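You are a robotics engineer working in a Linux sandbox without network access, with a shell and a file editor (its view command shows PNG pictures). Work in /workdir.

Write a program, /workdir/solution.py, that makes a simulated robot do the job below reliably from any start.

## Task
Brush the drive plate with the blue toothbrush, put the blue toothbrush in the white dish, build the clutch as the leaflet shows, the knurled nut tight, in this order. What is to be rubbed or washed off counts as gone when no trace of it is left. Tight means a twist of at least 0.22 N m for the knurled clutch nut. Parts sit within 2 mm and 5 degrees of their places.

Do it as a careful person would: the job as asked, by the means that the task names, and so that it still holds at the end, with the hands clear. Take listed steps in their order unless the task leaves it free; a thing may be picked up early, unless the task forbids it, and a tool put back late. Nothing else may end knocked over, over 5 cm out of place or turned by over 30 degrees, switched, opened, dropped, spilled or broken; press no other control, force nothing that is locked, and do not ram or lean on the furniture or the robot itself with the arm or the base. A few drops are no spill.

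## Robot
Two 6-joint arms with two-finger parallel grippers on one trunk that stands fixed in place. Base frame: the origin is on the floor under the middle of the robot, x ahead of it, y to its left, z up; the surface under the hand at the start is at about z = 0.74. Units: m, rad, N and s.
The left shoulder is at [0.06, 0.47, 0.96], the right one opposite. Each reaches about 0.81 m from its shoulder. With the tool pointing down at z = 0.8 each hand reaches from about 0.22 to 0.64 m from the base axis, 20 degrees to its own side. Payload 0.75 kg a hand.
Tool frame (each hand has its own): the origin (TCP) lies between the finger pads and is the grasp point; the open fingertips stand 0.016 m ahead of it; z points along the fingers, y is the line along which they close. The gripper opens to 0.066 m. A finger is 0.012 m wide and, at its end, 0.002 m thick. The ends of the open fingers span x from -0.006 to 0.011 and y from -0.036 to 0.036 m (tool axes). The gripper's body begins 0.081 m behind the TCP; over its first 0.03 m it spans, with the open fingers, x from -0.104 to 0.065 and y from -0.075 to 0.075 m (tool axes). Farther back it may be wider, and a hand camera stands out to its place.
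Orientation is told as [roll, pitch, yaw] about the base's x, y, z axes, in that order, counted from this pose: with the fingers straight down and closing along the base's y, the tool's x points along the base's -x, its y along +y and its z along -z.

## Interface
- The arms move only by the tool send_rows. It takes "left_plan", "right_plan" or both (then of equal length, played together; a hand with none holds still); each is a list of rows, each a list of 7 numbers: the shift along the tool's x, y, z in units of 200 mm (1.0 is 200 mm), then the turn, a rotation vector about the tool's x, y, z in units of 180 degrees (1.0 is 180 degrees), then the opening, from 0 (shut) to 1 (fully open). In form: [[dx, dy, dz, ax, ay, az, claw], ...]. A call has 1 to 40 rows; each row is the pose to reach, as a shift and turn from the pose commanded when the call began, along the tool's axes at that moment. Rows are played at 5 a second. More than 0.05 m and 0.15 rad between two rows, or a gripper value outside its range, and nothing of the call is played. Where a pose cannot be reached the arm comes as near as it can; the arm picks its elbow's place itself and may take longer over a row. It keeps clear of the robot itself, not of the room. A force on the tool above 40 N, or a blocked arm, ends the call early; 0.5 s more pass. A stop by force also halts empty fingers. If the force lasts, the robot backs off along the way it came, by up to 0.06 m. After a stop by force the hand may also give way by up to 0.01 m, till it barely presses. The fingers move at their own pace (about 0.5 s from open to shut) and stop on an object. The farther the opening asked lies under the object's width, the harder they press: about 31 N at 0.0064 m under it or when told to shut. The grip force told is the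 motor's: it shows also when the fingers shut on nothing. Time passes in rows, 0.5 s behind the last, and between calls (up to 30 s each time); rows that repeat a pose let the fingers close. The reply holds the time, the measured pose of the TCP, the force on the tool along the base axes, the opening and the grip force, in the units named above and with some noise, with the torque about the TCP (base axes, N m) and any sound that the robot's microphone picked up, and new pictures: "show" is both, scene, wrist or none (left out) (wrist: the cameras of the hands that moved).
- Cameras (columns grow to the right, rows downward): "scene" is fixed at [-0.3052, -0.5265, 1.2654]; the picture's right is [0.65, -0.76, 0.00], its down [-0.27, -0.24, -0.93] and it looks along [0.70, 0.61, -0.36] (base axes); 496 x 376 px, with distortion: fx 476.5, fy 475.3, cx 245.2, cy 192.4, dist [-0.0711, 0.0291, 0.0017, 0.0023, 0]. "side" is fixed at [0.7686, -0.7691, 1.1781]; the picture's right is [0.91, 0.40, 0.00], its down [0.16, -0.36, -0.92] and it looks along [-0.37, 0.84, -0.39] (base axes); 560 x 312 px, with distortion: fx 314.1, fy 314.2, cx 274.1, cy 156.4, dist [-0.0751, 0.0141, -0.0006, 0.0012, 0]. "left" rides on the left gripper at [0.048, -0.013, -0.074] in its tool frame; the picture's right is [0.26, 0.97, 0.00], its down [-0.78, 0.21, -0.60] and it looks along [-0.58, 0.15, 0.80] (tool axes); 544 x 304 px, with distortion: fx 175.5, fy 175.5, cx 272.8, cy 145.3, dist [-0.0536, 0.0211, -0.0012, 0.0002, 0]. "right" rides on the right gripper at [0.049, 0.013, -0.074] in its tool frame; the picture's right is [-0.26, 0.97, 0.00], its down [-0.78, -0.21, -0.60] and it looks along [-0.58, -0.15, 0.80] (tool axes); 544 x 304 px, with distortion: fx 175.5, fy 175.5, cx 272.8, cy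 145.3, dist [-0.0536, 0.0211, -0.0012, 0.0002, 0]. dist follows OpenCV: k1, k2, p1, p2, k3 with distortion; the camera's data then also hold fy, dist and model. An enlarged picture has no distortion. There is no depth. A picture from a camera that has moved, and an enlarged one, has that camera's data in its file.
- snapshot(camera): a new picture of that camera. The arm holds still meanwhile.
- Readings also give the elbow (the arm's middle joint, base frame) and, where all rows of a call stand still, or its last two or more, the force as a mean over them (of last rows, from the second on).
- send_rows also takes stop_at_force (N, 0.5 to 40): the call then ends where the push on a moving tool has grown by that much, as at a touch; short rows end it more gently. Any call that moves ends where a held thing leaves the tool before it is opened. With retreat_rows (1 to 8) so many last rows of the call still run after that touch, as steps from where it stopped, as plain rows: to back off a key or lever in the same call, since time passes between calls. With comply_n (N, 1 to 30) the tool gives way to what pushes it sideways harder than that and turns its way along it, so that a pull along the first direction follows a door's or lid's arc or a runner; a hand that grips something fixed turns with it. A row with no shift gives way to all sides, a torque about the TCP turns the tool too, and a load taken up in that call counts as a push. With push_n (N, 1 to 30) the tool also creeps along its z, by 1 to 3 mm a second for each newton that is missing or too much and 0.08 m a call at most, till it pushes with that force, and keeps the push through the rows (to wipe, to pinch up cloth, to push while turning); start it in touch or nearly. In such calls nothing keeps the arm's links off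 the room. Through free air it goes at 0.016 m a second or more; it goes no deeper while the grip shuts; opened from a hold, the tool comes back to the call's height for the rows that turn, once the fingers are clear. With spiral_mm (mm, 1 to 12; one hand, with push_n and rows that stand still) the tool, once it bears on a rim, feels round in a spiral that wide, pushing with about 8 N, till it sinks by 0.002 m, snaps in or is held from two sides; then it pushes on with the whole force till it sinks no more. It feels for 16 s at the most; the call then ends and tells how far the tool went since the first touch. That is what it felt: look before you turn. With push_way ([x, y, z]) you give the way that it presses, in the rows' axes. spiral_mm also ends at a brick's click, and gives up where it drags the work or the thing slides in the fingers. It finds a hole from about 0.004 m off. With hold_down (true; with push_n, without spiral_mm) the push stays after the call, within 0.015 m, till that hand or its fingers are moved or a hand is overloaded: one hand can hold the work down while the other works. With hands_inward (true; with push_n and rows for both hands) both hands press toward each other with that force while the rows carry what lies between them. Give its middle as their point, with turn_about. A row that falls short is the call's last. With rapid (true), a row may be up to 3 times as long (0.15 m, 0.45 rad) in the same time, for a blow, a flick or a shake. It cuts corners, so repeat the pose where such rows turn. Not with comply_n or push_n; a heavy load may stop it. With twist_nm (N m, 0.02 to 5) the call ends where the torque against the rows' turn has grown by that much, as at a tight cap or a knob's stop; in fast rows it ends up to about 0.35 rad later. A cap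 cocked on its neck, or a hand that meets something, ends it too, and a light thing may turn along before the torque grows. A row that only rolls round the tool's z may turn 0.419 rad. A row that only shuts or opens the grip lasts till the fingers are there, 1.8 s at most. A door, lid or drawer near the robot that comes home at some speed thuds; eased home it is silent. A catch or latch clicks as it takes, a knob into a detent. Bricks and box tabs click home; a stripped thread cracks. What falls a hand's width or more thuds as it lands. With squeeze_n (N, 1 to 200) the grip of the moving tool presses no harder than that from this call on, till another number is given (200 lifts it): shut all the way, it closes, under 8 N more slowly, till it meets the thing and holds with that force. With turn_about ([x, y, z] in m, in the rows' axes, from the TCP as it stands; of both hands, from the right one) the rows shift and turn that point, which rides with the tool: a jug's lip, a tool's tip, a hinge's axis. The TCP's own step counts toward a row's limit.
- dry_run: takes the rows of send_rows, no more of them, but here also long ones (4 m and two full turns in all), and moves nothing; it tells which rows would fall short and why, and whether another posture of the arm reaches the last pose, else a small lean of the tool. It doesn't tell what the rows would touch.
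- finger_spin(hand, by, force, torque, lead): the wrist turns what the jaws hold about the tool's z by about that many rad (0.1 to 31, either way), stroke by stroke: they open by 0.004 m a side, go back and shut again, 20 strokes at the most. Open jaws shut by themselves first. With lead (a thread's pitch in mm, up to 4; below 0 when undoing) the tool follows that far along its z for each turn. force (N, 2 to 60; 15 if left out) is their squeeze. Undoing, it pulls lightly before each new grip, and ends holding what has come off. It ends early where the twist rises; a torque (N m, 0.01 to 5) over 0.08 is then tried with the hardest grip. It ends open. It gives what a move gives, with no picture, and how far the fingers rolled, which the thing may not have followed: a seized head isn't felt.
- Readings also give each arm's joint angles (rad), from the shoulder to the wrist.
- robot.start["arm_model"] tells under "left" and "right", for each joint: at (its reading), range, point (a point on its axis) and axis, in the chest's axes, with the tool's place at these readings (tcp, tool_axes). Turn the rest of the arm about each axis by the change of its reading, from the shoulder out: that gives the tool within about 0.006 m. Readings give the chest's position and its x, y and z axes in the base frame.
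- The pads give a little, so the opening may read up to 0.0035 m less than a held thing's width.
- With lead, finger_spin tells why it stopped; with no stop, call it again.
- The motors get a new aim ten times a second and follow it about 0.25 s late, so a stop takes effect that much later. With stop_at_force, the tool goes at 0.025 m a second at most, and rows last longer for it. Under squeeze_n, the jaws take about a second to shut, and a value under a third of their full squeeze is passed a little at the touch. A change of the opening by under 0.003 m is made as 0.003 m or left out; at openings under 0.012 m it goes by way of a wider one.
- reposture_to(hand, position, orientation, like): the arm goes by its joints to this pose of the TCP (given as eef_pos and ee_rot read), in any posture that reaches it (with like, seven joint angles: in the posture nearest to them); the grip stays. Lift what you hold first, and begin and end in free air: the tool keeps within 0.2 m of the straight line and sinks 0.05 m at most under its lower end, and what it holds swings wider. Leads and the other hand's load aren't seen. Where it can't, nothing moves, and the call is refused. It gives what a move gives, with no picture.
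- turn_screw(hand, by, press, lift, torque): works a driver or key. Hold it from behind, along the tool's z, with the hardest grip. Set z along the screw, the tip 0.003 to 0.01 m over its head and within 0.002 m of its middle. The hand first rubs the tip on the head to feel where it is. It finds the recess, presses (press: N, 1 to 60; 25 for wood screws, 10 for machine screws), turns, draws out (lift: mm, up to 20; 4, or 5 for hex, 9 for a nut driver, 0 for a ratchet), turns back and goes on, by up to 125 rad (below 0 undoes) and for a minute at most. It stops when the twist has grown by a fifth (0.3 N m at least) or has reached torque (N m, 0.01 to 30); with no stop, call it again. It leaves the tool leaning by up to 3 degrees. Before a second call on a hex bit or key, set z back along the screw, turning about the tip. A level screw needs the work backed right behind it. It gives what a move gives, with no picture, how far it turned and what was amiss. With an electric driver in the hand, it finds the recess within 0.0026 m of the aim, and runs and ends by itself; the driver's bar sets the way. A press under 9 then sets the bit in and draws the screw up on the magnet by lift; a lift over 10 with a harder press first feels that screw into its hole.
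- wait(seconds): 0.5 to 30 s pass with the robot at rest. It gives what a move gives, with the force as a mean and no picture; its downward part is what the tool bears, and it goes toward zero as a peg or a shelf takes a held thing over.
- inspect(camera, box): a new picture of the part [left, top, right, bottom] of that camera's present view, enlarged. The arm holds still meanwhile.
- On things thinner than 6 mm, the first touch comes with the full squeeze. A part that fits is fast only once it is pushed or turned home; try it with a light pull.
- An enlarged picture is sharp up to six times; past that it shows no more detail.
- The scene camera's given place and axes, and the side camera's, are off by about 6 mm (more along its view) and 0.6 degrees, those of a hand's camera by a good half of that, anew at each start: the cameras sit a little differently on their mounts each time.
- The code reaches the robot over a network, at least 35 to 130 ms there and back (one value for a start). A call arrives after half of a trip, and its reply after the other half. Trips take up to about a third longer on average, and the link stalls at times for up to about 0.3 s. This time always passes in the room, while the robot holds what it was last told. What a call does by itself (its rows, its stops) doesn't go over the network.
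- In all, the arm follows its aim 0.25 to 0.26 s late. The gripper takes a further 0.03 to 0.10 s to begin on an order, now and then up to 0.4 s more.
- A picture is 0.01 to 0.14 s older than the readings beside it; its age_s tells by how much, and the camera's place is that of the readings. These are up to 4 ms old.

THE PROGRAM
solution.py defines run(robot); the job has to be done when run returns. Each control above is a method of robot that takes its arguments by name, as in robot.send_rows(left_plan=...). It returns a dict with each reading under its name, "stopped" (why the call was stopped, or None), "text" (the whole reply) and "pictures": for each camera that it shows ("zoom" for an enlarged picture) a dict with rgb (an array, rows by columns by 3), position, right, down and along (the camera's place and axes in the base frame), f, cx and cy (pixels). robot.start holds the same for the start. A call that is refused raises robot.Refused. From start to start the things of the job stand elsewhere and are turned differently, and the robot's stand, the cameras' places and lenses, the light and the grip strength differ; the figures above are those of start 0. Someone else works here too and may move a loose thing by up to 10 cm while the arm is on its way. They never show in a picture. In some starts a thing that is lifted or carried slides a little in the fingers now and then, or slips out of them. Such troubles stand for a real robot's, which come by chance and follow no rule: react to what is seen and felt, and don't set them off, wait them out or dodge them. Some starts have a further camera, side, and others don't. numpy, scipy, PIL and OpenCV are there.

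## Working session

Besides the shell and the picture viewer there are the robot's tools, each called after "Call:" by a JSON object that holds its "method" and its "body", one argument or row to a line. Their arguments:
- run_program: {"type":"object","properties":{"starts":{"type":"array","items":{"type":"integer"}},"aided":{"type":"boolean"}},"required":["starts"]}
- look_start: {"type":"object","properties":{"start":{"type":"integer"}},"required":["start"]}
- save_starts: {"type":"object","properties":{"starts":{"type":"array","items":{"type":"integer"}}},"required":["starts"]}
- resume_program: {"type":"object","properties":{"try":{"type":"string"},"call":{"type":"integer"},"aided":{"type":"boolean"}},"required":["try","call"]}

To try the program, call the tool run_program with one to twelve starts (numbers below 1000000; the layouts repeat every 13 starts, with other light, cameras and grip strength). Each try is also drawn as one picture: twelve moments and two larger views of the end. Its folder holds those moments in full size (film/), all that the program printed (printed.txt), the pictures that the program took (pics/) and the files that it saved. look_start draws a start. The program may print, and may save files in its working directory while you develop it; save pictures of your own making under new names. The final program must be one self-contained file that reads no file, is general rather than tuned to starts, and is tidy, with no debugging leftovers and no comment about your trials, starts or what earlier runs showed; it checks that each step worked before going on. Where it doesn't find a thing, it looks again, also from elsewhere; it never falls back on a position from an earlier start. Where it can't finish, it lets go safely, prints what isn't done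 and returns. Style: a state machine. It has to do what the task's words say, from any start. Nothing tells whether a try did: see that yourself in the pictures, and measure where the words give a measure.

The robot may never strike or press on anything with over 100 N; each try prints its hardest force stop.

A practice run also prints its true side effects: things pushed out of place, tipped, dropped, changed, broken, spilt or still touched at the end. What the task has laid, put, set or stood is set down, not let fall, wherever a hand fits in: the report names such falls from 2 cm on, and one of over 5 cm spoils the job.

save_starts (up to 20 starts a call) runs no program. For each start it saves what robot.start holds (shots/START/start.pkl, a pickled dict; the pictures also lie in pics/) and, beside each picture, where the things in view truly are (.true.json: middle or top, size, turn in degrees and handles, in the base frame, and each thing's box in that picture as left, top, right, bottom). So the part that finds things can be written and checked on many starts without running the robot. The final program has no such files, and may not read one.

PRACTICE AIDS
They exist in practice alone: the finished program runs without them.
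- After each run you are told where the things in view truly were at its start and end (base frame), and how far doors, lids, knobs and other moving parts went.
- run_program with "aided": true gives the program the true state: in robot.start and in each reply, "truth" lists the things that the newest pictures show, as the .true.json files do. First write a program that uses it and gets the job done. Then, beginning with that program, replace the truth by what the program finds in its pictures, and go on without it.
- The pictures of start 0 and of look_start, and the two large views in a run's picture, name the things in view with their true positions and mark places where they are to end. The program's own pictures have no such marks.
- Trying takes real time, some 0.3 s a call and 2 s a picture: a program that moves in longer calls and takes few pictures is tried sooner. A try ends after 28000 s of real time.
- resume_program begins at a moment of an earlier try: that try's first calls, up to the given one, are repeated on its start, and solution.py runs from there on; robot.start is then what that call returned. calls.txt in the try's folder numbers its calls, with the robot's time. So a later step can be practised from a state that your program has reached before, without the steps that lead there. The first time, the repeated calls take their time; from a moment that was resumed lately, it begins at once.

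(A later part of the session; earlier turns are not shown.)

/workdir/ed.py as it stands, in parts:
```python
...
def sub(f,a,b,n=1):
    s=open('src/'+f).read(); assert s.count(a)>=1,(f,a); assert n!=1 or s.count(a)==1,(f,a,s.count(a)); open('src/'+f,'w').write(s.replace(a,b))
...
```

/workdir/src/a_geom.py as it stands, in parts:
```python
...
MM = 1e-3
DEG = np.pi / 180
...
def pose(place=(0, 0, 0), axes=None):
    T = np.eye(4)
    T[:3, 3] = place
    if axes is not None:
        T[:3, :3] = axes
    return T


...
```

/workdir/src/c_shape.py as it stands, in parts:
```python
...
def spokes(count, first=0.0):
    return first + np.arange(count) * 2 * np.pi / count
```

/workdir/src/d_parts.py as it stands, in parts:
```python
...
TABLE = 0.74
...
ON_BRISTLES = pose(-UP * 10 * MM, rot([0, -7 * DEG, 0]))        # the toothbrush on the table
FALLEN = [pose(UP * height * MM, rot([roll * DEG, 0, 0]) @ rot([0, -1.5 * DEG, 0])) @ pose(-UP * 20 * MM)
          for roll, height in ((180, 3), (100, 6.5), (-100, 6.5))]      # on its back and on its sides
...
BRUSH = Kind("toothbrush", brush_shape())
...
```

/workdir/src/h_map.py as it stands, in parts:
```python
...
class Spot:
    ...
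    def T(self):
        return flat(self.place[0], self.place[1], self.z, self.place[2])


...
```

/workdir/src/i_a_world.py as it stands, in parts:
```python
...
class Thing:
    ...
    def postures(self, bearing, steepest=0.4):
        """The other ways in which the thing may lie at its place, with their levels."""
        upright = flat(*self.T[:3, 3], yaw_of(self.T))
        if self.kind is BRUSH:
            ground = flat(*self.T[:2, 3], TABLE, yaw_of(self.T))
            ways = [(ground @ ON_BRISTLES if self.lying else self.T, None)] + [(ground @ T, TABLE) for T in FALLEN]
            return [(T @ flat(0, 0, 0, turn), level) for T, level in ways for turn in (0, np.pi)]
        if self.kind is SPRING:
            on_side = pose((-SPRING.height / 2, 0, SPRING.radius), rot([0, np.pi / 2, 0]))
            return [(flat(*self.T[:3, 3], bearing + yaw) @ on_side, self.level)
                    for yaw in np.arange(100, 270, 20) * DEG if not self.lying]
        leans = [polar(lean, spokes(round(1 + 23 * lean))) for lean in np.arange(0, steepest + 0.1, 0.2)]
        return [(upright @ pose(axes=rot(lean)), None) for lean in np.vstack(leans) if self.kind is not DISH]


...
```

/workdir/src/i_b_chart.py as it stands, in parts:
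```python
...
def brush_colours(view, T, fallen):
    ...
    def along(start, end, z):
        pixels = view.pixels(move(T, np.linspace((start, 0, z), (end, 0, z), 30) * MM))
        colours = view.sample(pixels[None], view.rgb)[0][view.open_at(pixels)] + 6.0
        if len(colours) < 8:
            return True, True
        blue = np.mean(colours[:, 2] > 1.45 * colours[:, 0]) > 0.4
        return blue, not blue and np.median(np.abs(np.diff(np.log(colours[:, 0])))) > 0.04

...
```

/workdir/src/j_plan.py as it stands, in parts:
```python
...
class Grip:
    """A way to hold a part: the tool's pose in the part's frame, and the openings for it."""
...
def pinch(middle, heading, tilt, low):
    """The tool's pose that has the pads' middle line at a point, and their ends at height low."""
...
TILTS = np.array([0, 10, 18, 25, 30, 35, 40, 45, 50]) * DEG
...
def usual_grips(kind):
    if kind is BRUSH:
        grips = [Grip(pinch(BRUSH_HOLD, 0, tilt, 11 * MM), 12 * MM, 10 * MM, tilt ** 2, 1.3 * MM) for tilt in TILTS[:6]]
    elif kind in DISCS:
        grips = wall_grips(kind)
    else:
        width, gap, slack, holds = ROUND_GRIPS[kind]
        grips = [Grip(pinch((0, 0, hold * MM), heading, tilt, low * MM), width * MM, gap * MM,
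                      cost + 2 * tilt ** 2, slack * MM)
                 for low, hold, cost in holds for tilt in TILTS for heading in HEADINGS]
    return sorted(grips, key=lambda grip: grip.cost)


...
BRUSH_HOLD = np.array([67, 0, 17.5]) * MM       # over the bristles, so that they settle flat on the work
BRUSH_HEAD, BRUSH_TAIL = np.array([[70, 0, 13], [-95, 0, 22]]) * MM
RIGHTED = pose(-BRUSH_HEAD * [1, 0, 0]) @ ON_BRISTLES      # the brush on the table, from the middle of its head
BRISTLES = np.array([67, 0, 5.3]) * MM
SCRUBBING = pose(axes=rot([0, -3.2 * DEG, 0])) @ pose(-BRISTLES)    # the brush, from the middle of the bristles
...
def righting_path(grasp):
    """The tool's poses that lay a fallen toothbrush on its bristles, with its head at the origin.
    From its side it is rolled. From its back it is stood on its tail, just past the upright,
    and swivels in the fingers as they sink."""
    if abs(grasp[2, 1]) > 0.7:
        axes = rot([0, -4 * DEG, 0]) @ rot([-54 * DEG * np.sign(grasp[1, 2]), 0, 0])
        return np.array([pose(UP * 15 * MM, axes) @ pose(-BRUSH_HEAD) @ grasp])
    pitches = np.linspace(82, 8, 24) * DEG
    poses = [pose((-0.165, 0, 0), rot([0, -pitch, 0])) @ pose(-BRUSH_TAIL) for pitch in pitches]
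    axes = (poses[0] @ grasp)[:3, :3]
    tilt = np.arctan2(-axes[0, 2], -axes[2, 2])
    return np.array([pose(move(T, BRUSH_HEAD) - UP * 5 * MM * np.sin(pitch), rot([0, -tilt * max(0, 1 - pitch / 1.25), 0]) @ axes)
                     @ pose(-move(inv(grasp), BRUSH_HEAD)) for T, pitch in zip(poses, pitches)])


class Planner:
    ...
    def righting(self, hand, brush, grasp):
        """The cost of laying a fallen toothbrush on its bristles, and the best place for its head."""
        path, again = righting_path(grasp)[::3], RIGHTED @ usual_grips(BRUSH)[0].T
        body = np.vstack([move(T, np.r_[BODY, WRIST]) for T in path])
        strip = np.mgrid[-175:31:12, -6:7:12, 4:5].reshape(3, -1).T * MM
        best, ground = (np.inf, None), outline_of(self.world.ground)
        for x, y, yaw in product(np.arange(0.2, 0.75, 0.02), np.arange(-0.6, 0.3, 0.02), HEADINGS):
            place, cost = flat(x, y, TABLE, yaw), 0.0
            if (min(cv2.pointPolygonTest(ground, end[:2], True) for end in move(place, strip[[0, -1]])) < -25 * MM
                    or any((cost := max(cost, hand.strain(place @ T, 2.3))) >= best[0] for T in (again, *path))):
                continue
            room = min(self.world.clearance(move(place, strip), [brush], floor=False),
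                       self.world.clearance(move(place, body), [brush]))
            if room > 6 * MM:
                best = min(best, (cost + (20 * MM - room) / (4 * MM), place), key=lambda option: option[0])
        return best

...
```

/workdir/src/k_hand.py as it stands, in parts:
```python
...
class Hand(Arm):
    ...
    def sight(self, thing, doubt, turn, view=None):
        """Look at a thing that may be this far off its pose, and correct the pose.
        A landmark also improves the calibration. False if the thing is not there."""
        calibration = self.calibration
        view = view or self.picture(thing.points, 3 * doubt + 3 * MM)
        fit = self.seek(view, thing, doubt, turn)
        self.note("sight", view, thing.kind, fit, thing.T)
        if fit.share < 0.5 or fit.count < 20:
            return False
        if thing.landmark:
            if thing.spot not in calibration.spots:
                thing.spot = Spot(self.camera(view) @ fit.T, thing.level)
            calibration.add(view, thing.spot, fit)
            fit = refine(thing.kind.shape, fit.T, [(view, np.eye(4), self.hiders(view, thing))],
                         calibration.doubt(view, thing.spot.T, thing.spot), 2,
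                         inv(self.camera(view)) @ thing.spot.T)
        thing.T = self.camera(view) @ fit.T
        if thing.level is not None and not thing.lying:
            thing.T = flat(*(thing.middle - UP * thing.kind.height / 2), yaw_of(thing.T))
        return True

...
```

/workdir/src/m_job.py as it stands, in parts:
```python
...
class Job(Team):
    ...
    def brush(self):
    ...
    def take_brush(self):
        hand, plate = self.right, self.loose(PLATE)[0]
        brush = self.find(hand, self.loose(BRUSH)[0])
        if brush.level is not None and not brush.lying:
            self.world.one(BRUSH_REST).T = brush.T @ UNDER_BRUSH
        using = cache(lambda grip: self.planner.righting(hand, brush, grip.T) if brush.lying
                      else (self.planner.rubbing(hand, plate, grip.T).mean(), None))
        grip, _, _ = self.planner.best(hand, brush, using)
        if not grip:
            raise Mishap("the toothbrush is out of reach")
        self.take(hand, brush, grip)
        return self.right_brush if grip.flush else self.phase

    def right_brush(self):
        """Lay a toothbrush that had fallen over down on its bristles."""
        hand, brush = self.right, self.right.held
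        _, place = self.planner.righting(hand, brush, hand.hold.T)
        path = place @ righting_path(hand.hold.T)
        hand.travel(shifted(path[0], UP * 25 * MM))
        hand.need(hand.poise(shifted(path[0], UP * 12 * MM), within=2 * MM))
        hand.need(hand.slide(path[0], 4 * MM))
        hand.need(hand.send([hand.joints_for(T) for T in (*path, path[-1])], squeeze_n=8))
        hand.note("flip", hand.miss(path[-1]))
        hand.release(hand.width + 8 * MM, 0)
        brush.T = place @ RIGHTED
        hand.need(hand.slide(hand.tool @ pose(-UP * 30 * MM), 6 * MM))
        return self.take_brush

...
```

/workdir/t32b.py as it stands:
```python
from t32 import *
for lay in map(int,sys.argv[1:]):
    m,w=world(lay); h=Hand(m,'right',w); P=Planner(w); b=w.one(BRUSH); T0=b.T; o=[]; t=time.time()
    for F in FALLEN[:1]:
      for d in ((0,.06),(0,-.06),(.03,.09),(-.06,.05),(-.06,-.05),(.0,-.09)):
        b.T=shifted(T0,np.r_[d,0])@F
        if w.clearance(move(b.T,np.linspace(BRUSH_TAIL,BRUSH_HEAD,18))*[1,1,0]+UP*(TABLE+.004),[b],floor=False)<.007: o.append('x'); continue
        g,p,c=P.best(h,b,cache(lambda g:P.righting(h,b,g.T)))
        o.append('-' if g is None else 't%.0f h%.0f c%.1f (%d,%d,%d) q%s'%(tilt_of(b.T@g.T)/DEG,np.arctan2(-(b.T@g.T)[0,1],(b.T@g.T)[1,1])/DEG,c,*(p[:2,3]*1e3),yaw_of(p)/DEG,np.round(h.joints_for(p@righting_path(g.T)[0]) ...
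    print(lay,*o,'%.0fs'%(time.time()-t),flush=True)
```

View /workdir/v/a.png

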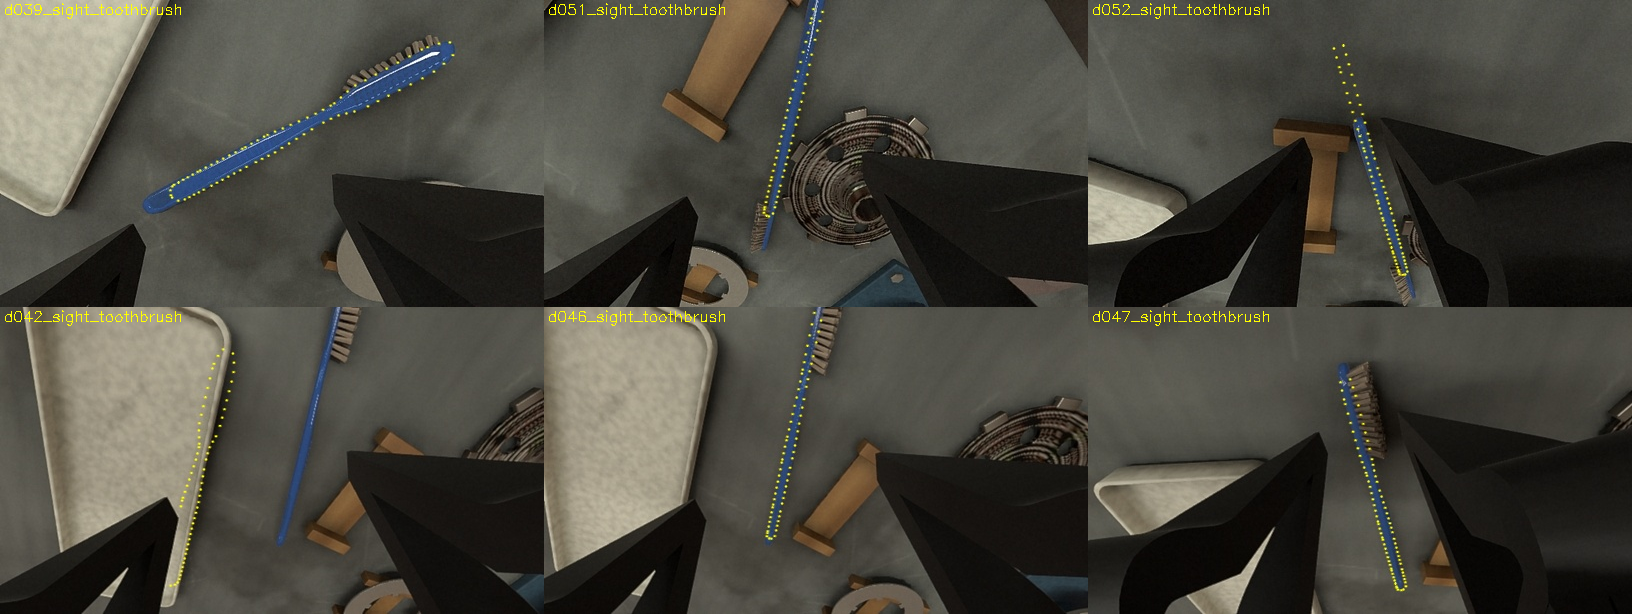

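```bash
cd /workdir && cat > e1.py <<'E'
from ed import *
sub('i_b_chart.py','return True, True','return True, False')
sub('j_plan.py','''        grips = [Grip(pinch(BRUSH_HOLD, 0, tilt, 11 * MM), 12 * MM, 10 * MM, tilt ** 2, 1.3 * MM) for tilt in TILTS[:6]]''',
'''        grips = [Grip(pinch(BRUSH_HOLD, heading, tilt, 11 * MM), 12 * MM, 10 * MM, tilt ** 2 + 2 * heading, 1.3 * MM)
                 for tilt in TILTS[:6] for heading in spokes(2)]''')
sub('j_plan.py','''        path, again = righting_path(grasp)[::3], RIGHTED @ usual_grips(BRUSH)[0].T
''','''        path = righting_path(grasp)[::-3]
''')
sub('j_plan.py','for T in (again, *path))','for T in path)')
sub('j_plan.py','np.linspace(82, 8, 24)','np.linspace(82, 8, 25)')
sub('j_plan.py','pose((-0.165, 0, 0)','pose((-0.175, 0, 0)')
sub('j_plan.py','np.mgrid[-175:31:12','np.mgrid[-185:32:12')
sub('j_plan.py','''RIGHTED = pose(-BRUSH_HEAD * [1, 0, 0]) @ ON_BRISTLES      # the brush on the table, from the middle of its head
''','')
sub('m_job.py','brush.T = place @ RIGHTED','brush.T, brush.level = place @ pose(-BRUSH_HEAD * [1, 0, 0]) @ ON_BRISTLES, TABLE')
sub('m_job.py','''        if brush.level is not None and not brush.lying:
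''','''        if brush.level is not None and brush.T[2, 2] > np.cos(4 * DEG):
''')
sub('k_hand.py','''        if thing.level is not None and not thing.lying:
''','''        if thing.level is not None and not (thing.lying or thing.kind is BRUSH):
''')
sub('i_a_world.py','''            ways = [(ground @ ON_BRISTLES if self.lying else self.T, None)] + [(ground @ T, TABLE) for T in FALLEN]
''','''            ways = [(ground @ T, TABLE) for T in (ON_BRISTLES, *FALLEN)] + [(ground, None)]
''')
E
python3 e1.py; python3 t37.py | tail -26 | cut -c1-150;  for l in "0 1 2 3 4 5" "6 7 8 9 10 11 12"; do python3 t32b.py $l & done; wait
```

```text
start89 | 33 | tilt | 177 | 1 s0.99 roll   -2 yaw    1 d[-6  3  5] | 1 s0.99 roll   -2 yaw    1 d[-6  3  5] | 1.3s
start89 | 63 | tilt | 80 | 1 s0.57 roll  100 yaw   -3 d[-5 19  0] | 0 s0.43 roll    0 yaw -180 d[-5 -2 10] | 1.9s
start89 | 64 | tilt | 80 | 1 s0.86 roll  100 yaw   -1 d[-8 25  0] | 1 s0.87 roll  100 yaw   -1 d[-10  33   0] | 1.8s
start89 | 70 | tilt | 80 | 1 s0.84 roll  100 yaw   -2 d[-3  3  0] | 1 s0.84 roll  100 yaw   -2 d[-4  6  0] | 1.9s
start89 | 95 | tilt | 80 | 0 s0.39 roll    0 yaw   -2 d[ 4  0 10] | 0 s0.42 roll    0 yaw -179 d[-4 -2 10] | 1.3s
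start78 | 33 | tilt | 177 | 1 s1.00 roll   -2 yaw   -0 d[ 0 -1  6] | 1 s1.00 roll   -2 yaw   -0 d[ 0 -1  6] | 1.2s
start78 | 36 | tilt | 8 | 1 s0.60 roll  180 yaw    1 d[ -2  10 -13] | 1 s0.71 roll -180 yaw    0 d[  4   2 -12] | 1.9s
start78 | 38 | tilt | 8 | 1 s0.78 roll -180 yaw    1 d[  6   2 -12] | 1 s0.77 roll -180 yaw    0 d[  5   3 -11] | 2.1s
start78 | 39 | tilt | 8 | 1 s0.51 roll   -0 yaw  179 d[  4  -4 -12] | 0 s0.50 roll    0 yaw -178 d[-5  0 -2] | 2.2s
start78 | 42 | tilt | 8 | 1 s0.85 roll  180 yaw    1 d[  7   1 -12] | 1 s0.80 roll  180 yaw    0 d[  5   3 -12] | 1.9s
start67 | 33 | tilt | 177 | 1 s0.98 roll   -3 yaw    1 d[-5 -2  6] | 1 s0.98 roll   -2 yaw    1 d[-5 -2  6] | 1.3s
start67 | 41 | tilt | 80 | 1 s0.74 roll -100 yaw    2 d[-4  2  0] | 1 s0.70 roll -100 yaw    1 d[-2 -2  1] | 1.9s
start67 | 42 | tilt | 80 | 1 s0.57 roll   -1 yaw  175 d[-12  14   0] | 1 s0.67 roll -100 yaw    2 d[-2 -1  1] | 2.0s
start67 | 43 | tilt | 80 | 1 s0.74 roll -100 yaw    2 d[-2 -1  1] | 1 s0.50 roll   -0 yaw -180 d[ 2 -4 -2] | 1.8s
start70 | 46 | tilt | 80 | 1 s0.78 roll  100 yaw   -2 d[4 5 0] | 0 s0.42 roll    0 yaw -175 d[ 5 -3 10] | 1.8s
start70 | 55 | tilt | 80 | 1 s0.74 roll  100 yaw   -1 d[4 7 1] | 1 s0.72 roll  100 yaw   -1 d[4 5 1] | 1.7s
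start70 | 56 | tilt | 80 | 1 s0.90 roll  100 yaw   -2 d[  5 -15   1] | 1 s0.91 roll  100 yaw   -2 d[ 5 -8  1] | 1.0s
start70 | 57 | tilt | 80 | 1 s0.65 roll  100 yaw   -1 d[4 4 0] | 1 s0.71 roll  100 yaw   -1 d[4 4 0] | 1.8s
start70 | 58 | tilt | 80 | 0 s0.45 roll    0 yaw   -2 d[-9  2 10] | 1 s0.54 roll  100 yaw    1 d[ 8 -3  0] | 1.4s
start70 | 63 | tilt | 175 | 1 s0.99 roll    1 yaw   -0 d[2 3 1] | 1 s0.90 roll    1 yaw   -0 d[ 6  4 -2] | 1.2s
start70 | 64 | tilt | 175 | 1 s0.76 roll    7 yaw    0 d[-14   7   6] | 1 s0.75 roll    6 yaw    0 d[-14   7   6] | 2.5s
start89 | 33 | tilt | 177 | 1 s0.99 roll   -2 yaw    1 d[-6  3  5] | 1 s0.99 roll   -3 yaw    1 d[-6  3  5] | 1.1s
start89 | 37 | tilt | 3 | 1 s0.86 roll -180 yaw    0 d[-3  3 -2] | 1 s0.54 roll    0 yaw -178 d[-2  2  0] | 1.7s
start89 | 38 | tilt | 3 | 1 s0.82 roll  180 yaw    1 d[-5  2 -1] | 0 s0.47 roll    0 yaw -179 d[ 2  1 10] | 1.5s
start89 | 39 | tilt | 3 | 1 s0.92 roll -180 yaw   -0 d[-3  3 -2] | 1 s0.88 roll -180 yaw   -1 d[-5  3 -1] | 1.3s
start89 | 41 | tilt | 2 | 1 s0.96 roll -180 yaw   -0 d[-3  3 -2] | 1 s0.97 roll  180 yaw   -1 d[-4  3 -1] | 1.0s
6 x t0 h17 c3.5 (379,-259,-59) q[ 1.6  1.8 -2.7] 7s
0 x t0 h-1 c3.9 (499,-119,-75) q[ 1.9  1.4 -2.2] 9s
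1 t0 h-172 c7.4 (559,-219,-90) q[1.9 1.4 0.9] 8s
7 t0 h-2 c4.1 (499,-179,-75) q[ 1.8  1.5 -2.3] 9s
2 x t0 h-8 c3.8 (379,-179,-59) q[ 1.7  1.7 -2.6] 7s
8 t0 h7 c3.7 (539,-219,-75) q[ 1.8  1.6 -2.2] 9s
9 x x x t18 h180 c3.0 (279,-139,90) q[-0.6  2.1 -0.4] 10s
3 x x x t18 h177 c4.0 (579,-219,-75) q[1.5 1.4 1.2] 12s
4 t0 h5 c4.4 (439,-59,150) q[-1.8  1.6  2.2] 8s
5 - 3s
10 t18 h178 c3.4 (439,-79,135) q[-1.4  1.6 -1.1] 16s
11 t0 h178 c8.6 (499,-159,-90) q[2.1 1.3 0.7] 6s
12 x x x x t18 h179 c3.7 (479,-79,150) q[-1.5  1.3 -1.1] 11s
```

```bash
cd /workdir && cp -r src bak/src_ctx18a && wc -l src/* && cat mk.py && ls exp runs | tail -40
```

```text
    94 src/a_geom.py
    50 src/b_kin.py
   117 src/c_shape.py
   204 src/d_parts.py
   179 src/e_view.py
    73 src/f_hand.py
   217 src/g_arm.py
   111 src/h_map.py
   165 src/i_a_world.py
   175 src/i_b_chart.py
   278 src/j_plan.py
   344 src/k_hand.py
   121 src/l_team.py
   530 src/m_job.py
  2658 total
"""mk.py exp/x.py : solution.py = src modules + that file"""
import sys,glob
mods=sorted(glob.glob('/workdir/src/[a-z]_*.py'))
open('/workdir/solution.py','w').write(''.join(open(f).read() for f in mods+sys.argv[1:]))
026_start33
027_start0
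028_start0
029_start13
030_start15
030_start28
031_start40
031_start42
031_start43
031_start45
032_start53
032_start57
032_start61
032_start64
033_start54
033_start56
033_start59
033_start62
034_start66
034_start67
034_start73
034_start77
035_start65
035_start72
035_start75
035_start76
036_start78
036_start85
036_start88
036_start89
037_start85
037_start88
038_start67
038_start70
038_start78
038_start89
039_start67
039_start72
039_start78
039_start89
```

```bash
cd /workdir && cat src/m_job.py
```

```text
# ----------------------------------------------------------------------------- the job

RUBBING = 0.55              # the way that the bristles go on each eighth of the plate
UNDER_BRUSH = flat(-21 * MM, 0, 0)      # the place of the brush's rest
DISH_FLOOR = 4.5 * MM
NUT_ON, NUT_HOME, PITCH = 97.5 * MM, 90 * MM, 1.25 * MM
# The parts in the leaflet's order, with the heights of their undersides.
STEPS = ([(FRICTION, 45.8 * MM), (STEEL, 49.8 * MM), (FRICTION, 51.8 * MM), (PLATE, 52.4 * MM)]
         + [(SPRING, 55.4 * MM)] * 7 + [(COVER, 77.6 * MM), (NUT, NUT_ON)])
# The rims that a part has to pass on its way down, and the play that it has there.
GATES = {PLATE: [(STUD_TOP, 2 * MM), (SHAFT_TOP, 1.2 * MM)], COVER: [(PLATE_TOP, 1.2 * MM)],
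         NUT: [(STUD_TOP, 1 * MM)]}


class Job(Team):
    """The state machine. Each state is a method that returns the next one. After a mishap the
    job takes up again at its phase: the state that decides what the present task still needs."""

    PATIENCE = 60               # states that may pass without progress

    def __init__(self, robot):
        super().__init__(robot)
        self.phase, self.tries = self.calibrate_left, 0
        self.shots = []
        self.stained = list(spokes(8, FIRST_SECTOR + np.pi / 8))    # where the plate is still to be brushed
        self.rounds = 0
        self.cleared = False        # no part lies too close to the jig
        self.seating = None         # the part that was let go on the jig, and its place there
        self.misfits = 0            # times that the part in the hand was offered to its place
        self.coaxings = 0           # times that a hanging disc was drawn toward its seat
        self.turned = 0.0           # how far the nut has been turned
        self.undone = ["brush the drive plate", "put the toothbrush in the dish", "build the clutch",
                       "tighten the nut"]

    def run(self):
        state = self.phase
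        while state:
            self.tries += 1
            if self.tries > self.PATIENCE:
                state = self.begin(self.give_up) if self.phase not in (self.give_up, self.finish) else None
            try:
                state = state and state()
            except Exception as trouble:
                print(f"Trouble: {trouble}.")
                self.note(trouble)
                state = self.recover
        print("Not done: " + "; ".join(self.undone) + "." if self.undone else "The job is done.")

    def note(self, trouble):
        pass

    def begin(self, phase, done=None):
        """Go on to a phase, having made progress."""
        self.phase, self.tries = phase, 0
        if done:
            self.undone.remove(done)
        return phase

    def recover(self):
        """Draw the hand that was at work straight up and clear."""
        hand = self.out
        hand.ease()
        if not hand.held and hand.claw == 0:
            hand.grip(hand.width + 12 * MM)
        lift = max(20 * MM, self.world.lift(move(hand.tool, hand.bulk())))
        if hand.tool[2, 3] < TABLE + 0.16:
            hand.need(hand.slide(hand.raised(hand.tool, lift), 6 * MM))
        if hand.held:
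            hand.check_hold(3)
        fallen = hand.held and hand.held.kind is BRUSH and hand.hold.flush
        return self.right_brush if fallen and self.phase != self.give_up else self.phase

    def give_up(self):
        """Put down what is still held."""
        for hand in self.hands:
            if hand.held and self.tries < 8:
                self.lay_brush() if hand.held.kind is BRUSH else self.put_down(hand)
            elif hand.held:
                self.use(hand).slide(shifted(hand.tool, UP * (TABLE - hand.tool[2, 3])), 4 * MM, stop_at_force=10)
                hand.release(hand.width + 10 * MM, 50 * MM)
        return self.begin(self.finish)

    def finish(self):
        self.out.park()

    # -- getting to know the arms and the table

    def first_scan(self, hand):
        for place, least in zip(SCANS[hand.name], (0.8, 0.75, 0.7, 0.6)):
            self.scan(hand, [place])
            if hand.learn_mount(least):
                break
        else:
            raise Mishap(f"the {hand.name} camera does not show the fingers")
        self.shots = [shot for shot in self.shots if shot[0] is not hand] + self.scan(hand)

    def calibrate_left(self):
        self.world.things.clear()
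        self.first_scan(self.left)
        jigs = Chart(self.shots, STOCK[JIG][0]).things(JIG, self.world)
        if not (jigs and self.left.calibrate(jigs[0], 0.23)):
            raise Mishap("the jig is not to be seen")
        self.world.add(jigs[0])
        self.take_stock(self.shots)
        return self.begin(self.calibrate_right)

    def calibrate_right(self):
        """The left hand sees the plate before and after the right one, in case it is moved meanwhile."""
        plate = self.find(self.left, self.loose(PLATE)[0])
        before = plate.T
        self.first_scan(self.right)
        calibrated = self.right.calibrate(plate, 0.17)
        by_right, plate.T = plate.T, before
        if not (calibrated and self.use(self.left).recognise(plate) and length(plate.T[:2, 3] - before[:2, 3]) < 4 * MM):
            raise Mishap("the drive plate is not where it was")
        self.align(plate.T[:3, 3], by_right[:3, 3])
        return self.begin(self.survey)

    def survey(self):
        """Enter all things anew, now that the pictures fit together, and look again for those missing."""
        self.world.things = self.world.all(JIG) + self.world.all(PLATE)
        if not self.take_stock(self.shots):
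            self.take_stock([shot for hand in self.hands for shot in self.scan(hand, shift=(-0.06, 0.1))])
        for brush in self.world.all(BRUSH):
            self.world.add(Thing(BRUSH_REST, brush.T @ UNDER_BRUSH))
        return self.begin(self.brush)

    # -- brushing

    def brush(self):
        hand = self.right
        if self.left.held:
            self.put_down(self.left)
        if hand.held and hand.held.kind is not BRUSH:
            self.put_down(hand)
        if not hand.held:
            return self.take_brush
        return self.rub if self.stained else self.inspect_plate

    def take_brush(self):
        hand, plate = self.right, self.loose(PLATE)[0]
        brush = self.find(hand, self.loose(BRUSH)[0])
        if brush.level is not None and brush.T[2, 2] > np.cos(4 * DEG):
            self.world.one(BRUSH_REST).T = brush.T @ UNDER_BRUSH
        using = cache(lambda grip: self.planner.righting(hand, brush, grip.T) if brush.lying
                      else (self.planner.rubbing(hand, plate, grip.T).mean(), None))
        grip, _, _ = self.planner.best(hand, brush, using)
        if not grip:
            raise Mishap("the toothbrush is out of reach")
        self.take(hand, brush, grip)
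        return self.right_brush if grip.flush else self.phase

    def right_brush(self):
        """Lay a toothbrush that had fallen over down on its bristles."""
        hand, brush = self.right, self.right.held
        _, place = self.planner.righting(hand, brush, hand.hold.T)
        path = place @ righting_path(hand.hold.T)
        hand.travel(shifted(path[0], UP * 25 * MM))
        hand.need(hand.poise(shifted(path[0], UP * 12 * MM), within=2 * MM))
        hand.need(hand.slide(path[0], 4 * MM))
        hand.need(hand.send([hand.joints_for(T) for T in (*path, path[-1])], squeeze_n=8))
        hand.note("flip", hand.miss(path[-1]))
        hand.release(hand.width + 8 * MM, 0)
        brush.T, brush.level = place @ pose(-BRUSH_HEAD * [1, 0, 0]) @ ON_BRISTLES, TABLE
        hand.need(hand.slide(hand.tool @ pose(-UP * 30 * MM), 6 * MM))
        return self.take_brush

    def turn_plate(self):
        """Move and turn the plate so that the brush reaches what is left to do."""
        hand, grasp = self.right, self.right.grasp
        costs_at = cache(lambda x, y: self.planner.rubbing(hand, Thing(PLATE, flat(x, y, TABLE)), grasp))

        def brushing(plate, _):
            angles = np.array(self.stained) + yaw_of(plate.T) - hand.bearing(plate.middle)
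            return 2 * costs_at(*plate.T[:2, 3])[np.floor(angles / (np.pi / 4)).astype(int) % 8].mean()

        if self.tries > 10:
            self.lay_brush()
        self.shift(self.loose(PLATE)[0], hand, brushing)
        return self.brush

    def rub(self):
        """Rub one part of the plate, as low as makes the bristles drag. The plate creeps under
        them, so it is looked at anew each time."""
        hand = self.right
        plate = self.find(hand, self.loose(PLATE)[0])
        self.use(hand).check_hold(2)
        slid = step_of(inv(hand.hold.T) @ hand.grasp)
        if length(slid[:3]) > 10 * MM or length(slid[3:]) > 18 * DEG:
            self.lay_brush()
            return self.brush
        for angle in self.stained:
            T, half, cost = self.planner.stroke(hand, plate, angle, hand.grasp)
            if cost < AWKWARD:
                break
        else:
            return self.turn_plate
        bristles = move(inv(hand.grasp), BRISTLES)
        reach = length((move(T, bristles) - hand.chain.shoulder)[:2])
        hand.travel(shifted(T, UP * 17 * MM))
        hand.need(hand.poise(shifted(T, UP * 7.5 * MM), bristles, 2.5 * MM))
        plate.known, height, lag, rubbed = False, 7.5 * MM, 0.0, 0.0
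        while rubbed < RUBBING:
            bears = lag > 3.5 * MM
            if not bears:
                height -= 0.7 * MM + 0.6 * max(0.0, hand.miss(T, bristles)[2] - 1 * MM)
            elif lag > 10 * MM:
                height += 0.7 * MM
            if abs(height) > 12 * MM:
                raise Mishap("the bristles do not run on the drive plate")
            middle, swing = hand.joints_for(shifted(T, UP * height)), half + np.clip(lag, 0, 6 * MM)
            hand.goal = np.r_[hand.goal[0], middle[1:]]
            sides = (0, -1, -1, 0, 1, 1) * (3 if bears else 1)
            hand.need(hand.send([middle + np.eye(6)[0] * side * swing / reach for side in sides]))
            lag = (hand.goal[0] - hand.q[0]) * reach
            rubbed += 12 * max(swing - lag, 4 * MM) * (bears and lag > 3 * MM)
            hand.note("rub", height, lag, hand.miss(T, bristles)[2])
        hand.need(hand.slide(hand.raised(hand.tool, 40 * MM), 8 * MM))
        self.stained.remove(angle)
        return self.begin(self.brush)

    def inspect_plate(self):
        """Look at the plate from several sides for brown that is left."""
        hand = self.right
        plate, tints = self.find(hand, self.loose(PLATE)[0]), []
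        for aside, lean in ((0, 0.6), (-0.9, 0.4), (0.9, 0.3), (0, 0)):
            if self.use(hand).view(plate.middle, 0.19, aside, lean):
                view = hand.picture(plate.points, 25 * MM)
                if hand.sight(plate, 3 * MM, 3 * DEG, view):
                    tints.append(browning(view, inv(hand.camera(view)) @ plate.T))
                    hand.note("tint", tints[-1] / 10)
            if len(tints) > 1 and np.isfinite(tints).any(0).all():
                break
        if not tints:
            raise Mishap("the drive plate is not to be seen")
        brown = np.any(np.nan_to_num(tints) > CLEAN, 0).reshape(8, 2).any(1)
        self.rounds += 1
        if brown.any() and self.rounds < 4:
            self.stained = list(spokes(8, FIRST_SECTOR + np.pi / 8)[brown])
            return self.begin(self.brush)
        return self.begin(self.stow, None if brown.any() else "brush the drive plate")

    def lay_brush(self):
        """Lay the toothbrush in the dish, on its bristles."""
        hand = self.right
        dish = self.find(hand, self.loose(DISH)[0])
        lying = pose((BRISTLES[0], 0, DISH_FLOOR)) @ SCRUBBING
        places = [flat(*dish.T[:2, 3], TABLE, yaw_of(dish.T) + turn + askew * DEG) @ lying
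                  for turn in (0, np.pi) for askew in (0, -8, 8)]
        place = self.planner.place_for(self.use(hand), places, 25 * MM)
        if place is None:
            raise Mishap("the dish is out of reach")
        hand.set_down(place)

    def stow(self):
        """Put the toothbrush in the dish, and see that it lies there."""
        if self.right.held:
            self.lay_brush()
        brush, dish = self.find(self.right, self.loose(BRUSH)[0]), self.find(self.right, self.loose(DISH)[0])
        if np.all(np.abs(move(inv(dish.T), brush.points)[:, :2]) < np.array([118, 48]) * MM):
            return self.begin(self.build, "put the toothbrush in the dish")
        return self.take_brush

    # -- building

    @property
    def step(self):
        return STEPS[sum(thing.fitted for thing in self.world.things)]

    def seats(self):
        """The poses in which the next part may sit on the jig."""
        (kind, height), jig = self.step, self.world.one(JIG).T
        if kind is SPRING:
            standing = [spring.T[:3, 3] for spring in self.world.all(SPRING) if spring.fitted]
            return [flat(*hole[:2], jig[2, 3] + height, yaw) for hole in move(self.world.one(PLATE).T, HOLES)
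                    for yaw in HEADINGS if all(length(hole - other) > 15 * MM for other in standing)]
        yaws = spokes(round(2 * np.pi / kind.shape.period), KEY) if kind.shape.period else HEADINGS
        return [jig @ flat(0, 0, height, yaw) for yaw in yaws]

    def round_shaft(self, part):
        """Whether a disc hangs round the jig's shaft."""
        x, y, z = part.T[:3, 3] - self.world.one(JIG).T[:3, 3]
        return part.kind in DISCS and np.hypot(x, y) < 24 * MM and z < STUD_TOP

    def places(self, part):
        """The poses in which the part may be let go on the jig, and how high over them it is brought there."""
        places, height = self.seats(), self.step[1]
        if part.kind in DISCS:
            places, height = [shifted(seat, UP * (HUB_TOP + 2 * MM - height)) for seat in places], HUB_TOP + 2 * MM
        if self.round_shaft(part):
            return [place for place in places if abs(yaw_of(inv(place) @ part.T)) < 65 * DEG], 25 * MM
        return places, 20 * MM if part.kind is SPRING else STUD_TOP + 11 * MM - height

    def build(self):
        if self.right.held:
            self.put_down(self.right)
        if self.left.held:
            return self.fit_part
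        return self.check_seat if self.seating else self.take_part if self.cleared else self.clear_jig

    def clear_jig(self):
        """Move away the parts that the growing clutch would shut in."""
        hand, jig = self.left, self.world.one(JIG)
        for part in self.world.all(NUT) + self.world.all(COVER) + self.world.all(SPRING):
            if (self.tries < 12 and not part.moves and length(part.middle - jig.middle) < 0.17
                    and self.planner.taking_later(hand, part) > AWKWARD / 2):
                self.shift(part, hand, lambda part, _: self.planner.taking_later(hand, part))
                return self.build
        self.cleared = True
        return self.begin(self.build)

    def take_part(self):
        """Take the next part, the farthest first. What the left hand cannot use as it lies is moved first."""
        hand = self.left
        part = max(self.loose(self.step[0]),
                   key=lambda part: (part.level is None) + length(part.middle - hand.chain.shoulder))
        near = length((part.middle - hand.chain.shoulder)[:2]) < hand.REACH
        part = self.find(hand if near else self.right, part)
        seats = sorted(self.seats(), key=lambda seat: abs(yaw_of(inv(seat) @ part.T)))
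        for seat in seats:
            if part.sits_in(seat):
                self.seating = part, seat
                return self.check_seat
        placing = self.planner.placing(hand, part, *self.places(part))
        grip, _, cost = self.planner.best(hand, part, placing) if near else (None, None, np.inf)
        in_line = abs(yaw_of(inv(seats[0]) @ part.T)) < 4.5 * DEG
        if self.round_shaft(part) and (cost == np.inf or in_line and self.coaxings < 3):
            self.seating = part, seats[0]
            return self.coax_disc
        limit = cost - 3 * (1 + part.moves)
        if limit < 1 or not self.shift(part, hand, lambda part, limit: self.planner.best(hand, part, placing, limit)[2], limit):
            self.take(hand, part, grip)
        self.misfits = self.coaxings = 0
        return self.build

    def coax_disc(self):
        """Draw a disc that hangs on the hub's edge over it, so that it drops into its seat."""
        hand, grip = self.use(self.left), self.planner.coaxing(self.left, self.seating[0])
        self.coaxings += 1 if grip else 3
        if grip:
            hand.reach(self.world.one(JIG), grip, 22 * MM)
            hand.grip(grip.width, 5)
            hand.release(grip.width + 6 * MM, 57 * MM)
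        return self.check_seat

    def fit_part(self):
        hand, (kind, height), part = self.use(self.left), self.step, self.left.held
        part.T = hand.tool @ inv(hand.grasp)
        places, rise = self.places(part)
        place = self.planner.place_for(hand, places, rise)
        self.misfits += 1
        if place is None or self.misfits > 3:
            self.put_down(hand)
            part.known = False
            return self.build
        if not self.round_shaft(part):
            hand.travel(shifted(place, UP * rise) @ hand.grasp)
            hand.check_hold(2)
        fit = self.fit_disc if kind in DISCS else self.fit_spring if kind is SPRING else self.fit_on_shaft
        self.seating = part, fit(place, height)
        hand.release(hand.width + (5 if kind in DISCS else 9) * MM, 57 * MM if kind in DISCS else 38 * MM)
        return self.check_seat

    def line_up(self, base, place, rim):
        """Hold the part just over the rim that it has to pass, and see both from there.
        `place` gives the part's pose at a height, from the pose of its base."""
        hand = self.left
        hand.need(hand.poise(place(rim + 4 * MM) @ hand.grasp, inv(hand.grasp)[:3, 3]))
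        hand.check_hold(1)
        hand.sight(base, 0.7 * MM, 0.4 * DEG)
        hand.need(hand.poise(place(rim + 4 * MM) @ hand.grasp, inv(hand.grasp)[:3, 3]))

    def fit_disc(self, place, height):
        """The inner finger stops on the hub, so the disc goes on with its far side low and drops the rest."""
        hand, jig = self.left, self.world.one(JIG)
        yaw = yaw_of(inv(jig.T) @ place)

        def dipped(lift):
            """The disc's pose, dipped as far as its seat allows, and the stud behind the inner finger.
            In the hand, a disc looks a little farther from the camera than it is."""
            tips, fingers = (move(hand.grasp, finger_points(hand.width + 2 * MM, back)) for back in (0, 60 * MM))
            near = unit(np.r_[tips.mean(0)[:2], 0])
            inner = (tips @ near).min()
            top = HUB_TOP + max(0.0, 0.6 * MM - tips[:, 2].min())
            for dip in np.linspace(np.clip((top - height - 0.8 * MM) / (inner + 50 * MM), 0, 5 * DEG), 0, 11):
                T = flat(0, 0, 0, yaw) @ pose(UP * (top - dip * inner), rot(np.cross(near, UP) * dip))
                if JIG.shape.distance(move(T, fingers) + UP * MM).min() > -0.8 * MM:
                    break
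            ahead = unit((jig.middle - (hand.tool @ hand.mount)[:3, 3]) * [1, 1, 0])
            return shifted(jig.T @ T, UP * lift + ahead * 0.35 * MM)

        hand.need(hand.slide(dipped(18 * MM) @ hand.grasp, 8 * MM))
        self.line_up(jig, dipped, 5 * MM)
        bias = np.zeros(3)
        for leeway in np.linspace(0, 1, 8):
            hand.need(hand.stroke(shifted(dipped(-1 * MM), bias) @ hand.grasp, 10 * MM))
            miss = hand.held_miss(dipped(0))
            hand.note("disc", miss, yaw_of(inv(dipped(0)) @ hand.tool @ inv(hand.grasp)), dipped(0))
            if length(miss[:2]) < (0.5 + 0.6 * leeway) * MM and miss[2] < (0.8 + 2.4 * leeway) * MM:
                return jig.T @ flat(0, 0, height, yaw)
            bias[:2] = np.clip(bias - 0.4 * miss, -0.8 * MM, 0.8 * MM)[:2]
        raise Mishap(f"the {hand.held.kind.name} does not go onto the hub")

    def fit_spring(self, place, height):
        hand, plate = self.left, self.world.one(PLATE)
        hole = (inv(plate.T) @ place)[:3, 3] * [1, 1, 0]

        def at(z):
            return flat(*move(plate.T, hole + UP * z), yaw_of(place))

        self.line_up(plate, at, FACE)
        if not hand.enter(at(FACE), 1.9 * MM, 0.9 * MM):
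            raise Mishap("the spring does not go into its hole")
        hand.settle(at(2 * MM))
        # The plate has play on its key. If it has come to stand askew, the spring draws it back.
        round_way = unit(np.cross(UP, plate.T[:3, :3] @ hole))
        askew = (wrap(yaw_of(inv(self.world.one(JIG).T) @ plate.T) - KEY) * length(hole)
                 + hand.held_miss(at(0)) @ round_way)
        if abs(askew) > 1.7 * MM:
            hand.need(hand.slide(shifted(hand.tool_at(hand.goal), -0.7 * askew * round_way), 1 * MM))
            hand.note("draw", askew, hand.held_miss(at(3 * MM)) @ round_way)
        return at(3 * MM)

    def fit_on_shaft(self, place, height):
        hand, jig, kind = self.left, self.world.one(JIG), self.left.held.kind
        yaw, top = yaw_of(inv(jig.T) @ place), GATES[kind][0][0]

        def at(z, twist=0):
            return jig.T @ flat(0, 0, z, yaw + twist * DEG)

        hand.need(hand.slide(at(top + 10 * MM) @ hand.grasp, 6 * MM))
        self.line_up(jig, at, top)
        if not all(hand.enter(at(rim), 2.8 * MM, play) for rim, play in GATES[kind]):
            raise Mishap(f"the {kind.name} does not go onto the shaft")
        for twist in (0, 2, 0, -2, 4, -4) if kind is PLATE else (0, 0):
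            if hand.settle(at(height, twist)) < 2.5 * MM:
                if twist:
                    hand.settle(at(height))
                return at(height)
        raise Mishap(f"the {kind.name} does not go home")

    def follow_plate(self):
        """See how the drive plate stands on its key now; the move by which it got there."""
        plate = self.world.one(PLATE)
        before = plate.T
        self.left.sight(plate, 0.7 * MM, 1.5 * DEG)
        for spring in self.world.all(SPRING):
            spring.T = plate.T @ inv(before) @ spring.T if spring.fitted else spring.T
        return plate.T @ inv(before)

    def sits(self, part, seat):
        """Whether a part is seen at its seat, from where the hand is or else from two more sides.
        If not, it is left at the pose in which it was seen last."""
        hand, seen = self.use(self.left), seat
        for side, doubt in ((None, 0.7 * MM), ((0, 0.1), 1 * MM), ((0.9, 0.4), 4 * MM)):
            part.T, part.level = seat, None
            if side and not hand.view(part.middle, 0.12 + 0.8 * part.kind.radius, *side):
                continue
            if part.kind is SPRING:
                part.T = seat = self.follow_plate() @ seat
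            if hand.sight(part, doubt, 3 * DEG):
                seen = part.T
                if part.sits_in(seat):
                    return True
        part.T = seen
        return False

    def check_seat(self):
        part, seat = self.seating
        sits, self.seating = self.sits(part, seat), None
        if not sits:
            raise Mishap(f"the {part.kind.name} does not sit in its place")
        part.T, part.level, part.fitted = flat(*part.T[:2, 3], seat[2, 3], yaw_of(part.T)), seat[2, 3], True
        if part.kind is NUT:
            return self.begin(self.tighten, "build the clutch")
        return self.begin(self.build)

    # -- tightening

    def tighten(self):
        """Turn the nut stroke by stroke, until it has twice in a row withstood the wrist."""
        hand, jig, nut = self.use(self.left), self.world.one(JIG), self.world.one(NUT)
        travel = 2 * np.pi * (NUT_ON - NUT_HOME) / PITCH

        def at(yaw, lift=0.0):
            height = max(NUT_HOME, NUT_ON - PITCH * (self.turned + first - yaw) / (2 * np.pi))
            return flat(*move(jig.T, UP * (height + lift)), yaw) @ grasp

        grasp, first, last = self.planner.turns(hand, nut)
        hand.claw = NUT_OPENING / OPENING
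        hand.travel(at(first, 30 * MM))
        hand.sight(jig, 0.7 * MM, 0.4 * DEG)
        hand.need(hand.poise(at(first, 6 * MM)))
        stops = 0
        while stops < 2:
            if length(hand.miss(at(first, 0.5 * MM))) > 1.5 * MM:
                hand.need(hand.poise(at(first, 0.5 * MM), within=1.2 * MM))
            hand.ease()
            hand.grip(0)
            if abs(hand.width - 2 * NUT.radius + 1.5 * MM) > 3.5 * MM:
                raise Mishap("the fingers missed the knurled nut")
            slow = stops > 0 or self.turned > travel + 1.5
            yaws = np.arange(first, max(last, first - 1) if slow else last, -0.03 if slow else -0.13)[1:]
            twist = 0.36 if slow and self.turned < travel + 4 else 0.26
            arrived = hand.send([hand.joints_for(at(yaw, -0.6 * MM)) for yaw in yaws], twist_nm=twist)
            hand.need(arrived or hand.says("the torque grew"))
            stroke = (first - yaw_of(hand.tool @ inv(grasp)) + 0.5) % (2 * np.pi) - 0.5
            hand.note("turn", stroke / DEG / 1e3, self.turned / DEG / 1e3, twist, hand.miss(at(first - stroke)), hand.torque)
            self.turned += max(0.0, stroke)
            stops = 0 if arrived or self.turned < travel - 2 else stops + 1
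            hand.grip(NUT_OPENING, 3)
            if stops < 2:
                back = np.linspace(first - stroke, first + 0.03, 2 + int(abs(stroke) / 0.35))[1:]
                lift = PITCH * (first - back) / (2 * np.pi) * (self.turned < travel)
                hand.need(hand.send([hand.joints_for(at(yaw, z + 0.5 * MM)) for yaw, z in zip(back, lift)]
                                    + [hand.joints_for(at(first, 0.5 * MM))] * 2, rapid=True))
            self.tries += 0.5
            if self.tries > self.PATIENCE:
                raise Mishap("the knurled nut does not come tight")
        hand.release(NUT_OPENING, 38 * MM)
        if not self.sits(nut, jig.T @ flat(0, 0, NUT_HOME)):
            self.turned = travel - 2 * np.pi * max(0.0, nut.T[2, 3] - jig.T[2, 3] - NUT_HOME) / PITCH
            raise Mishap("the knurled nut is not down on the cover")
        return self.begin(self.finish, "tighten the nut")


def run(robot):
    Job(robot).run()
```

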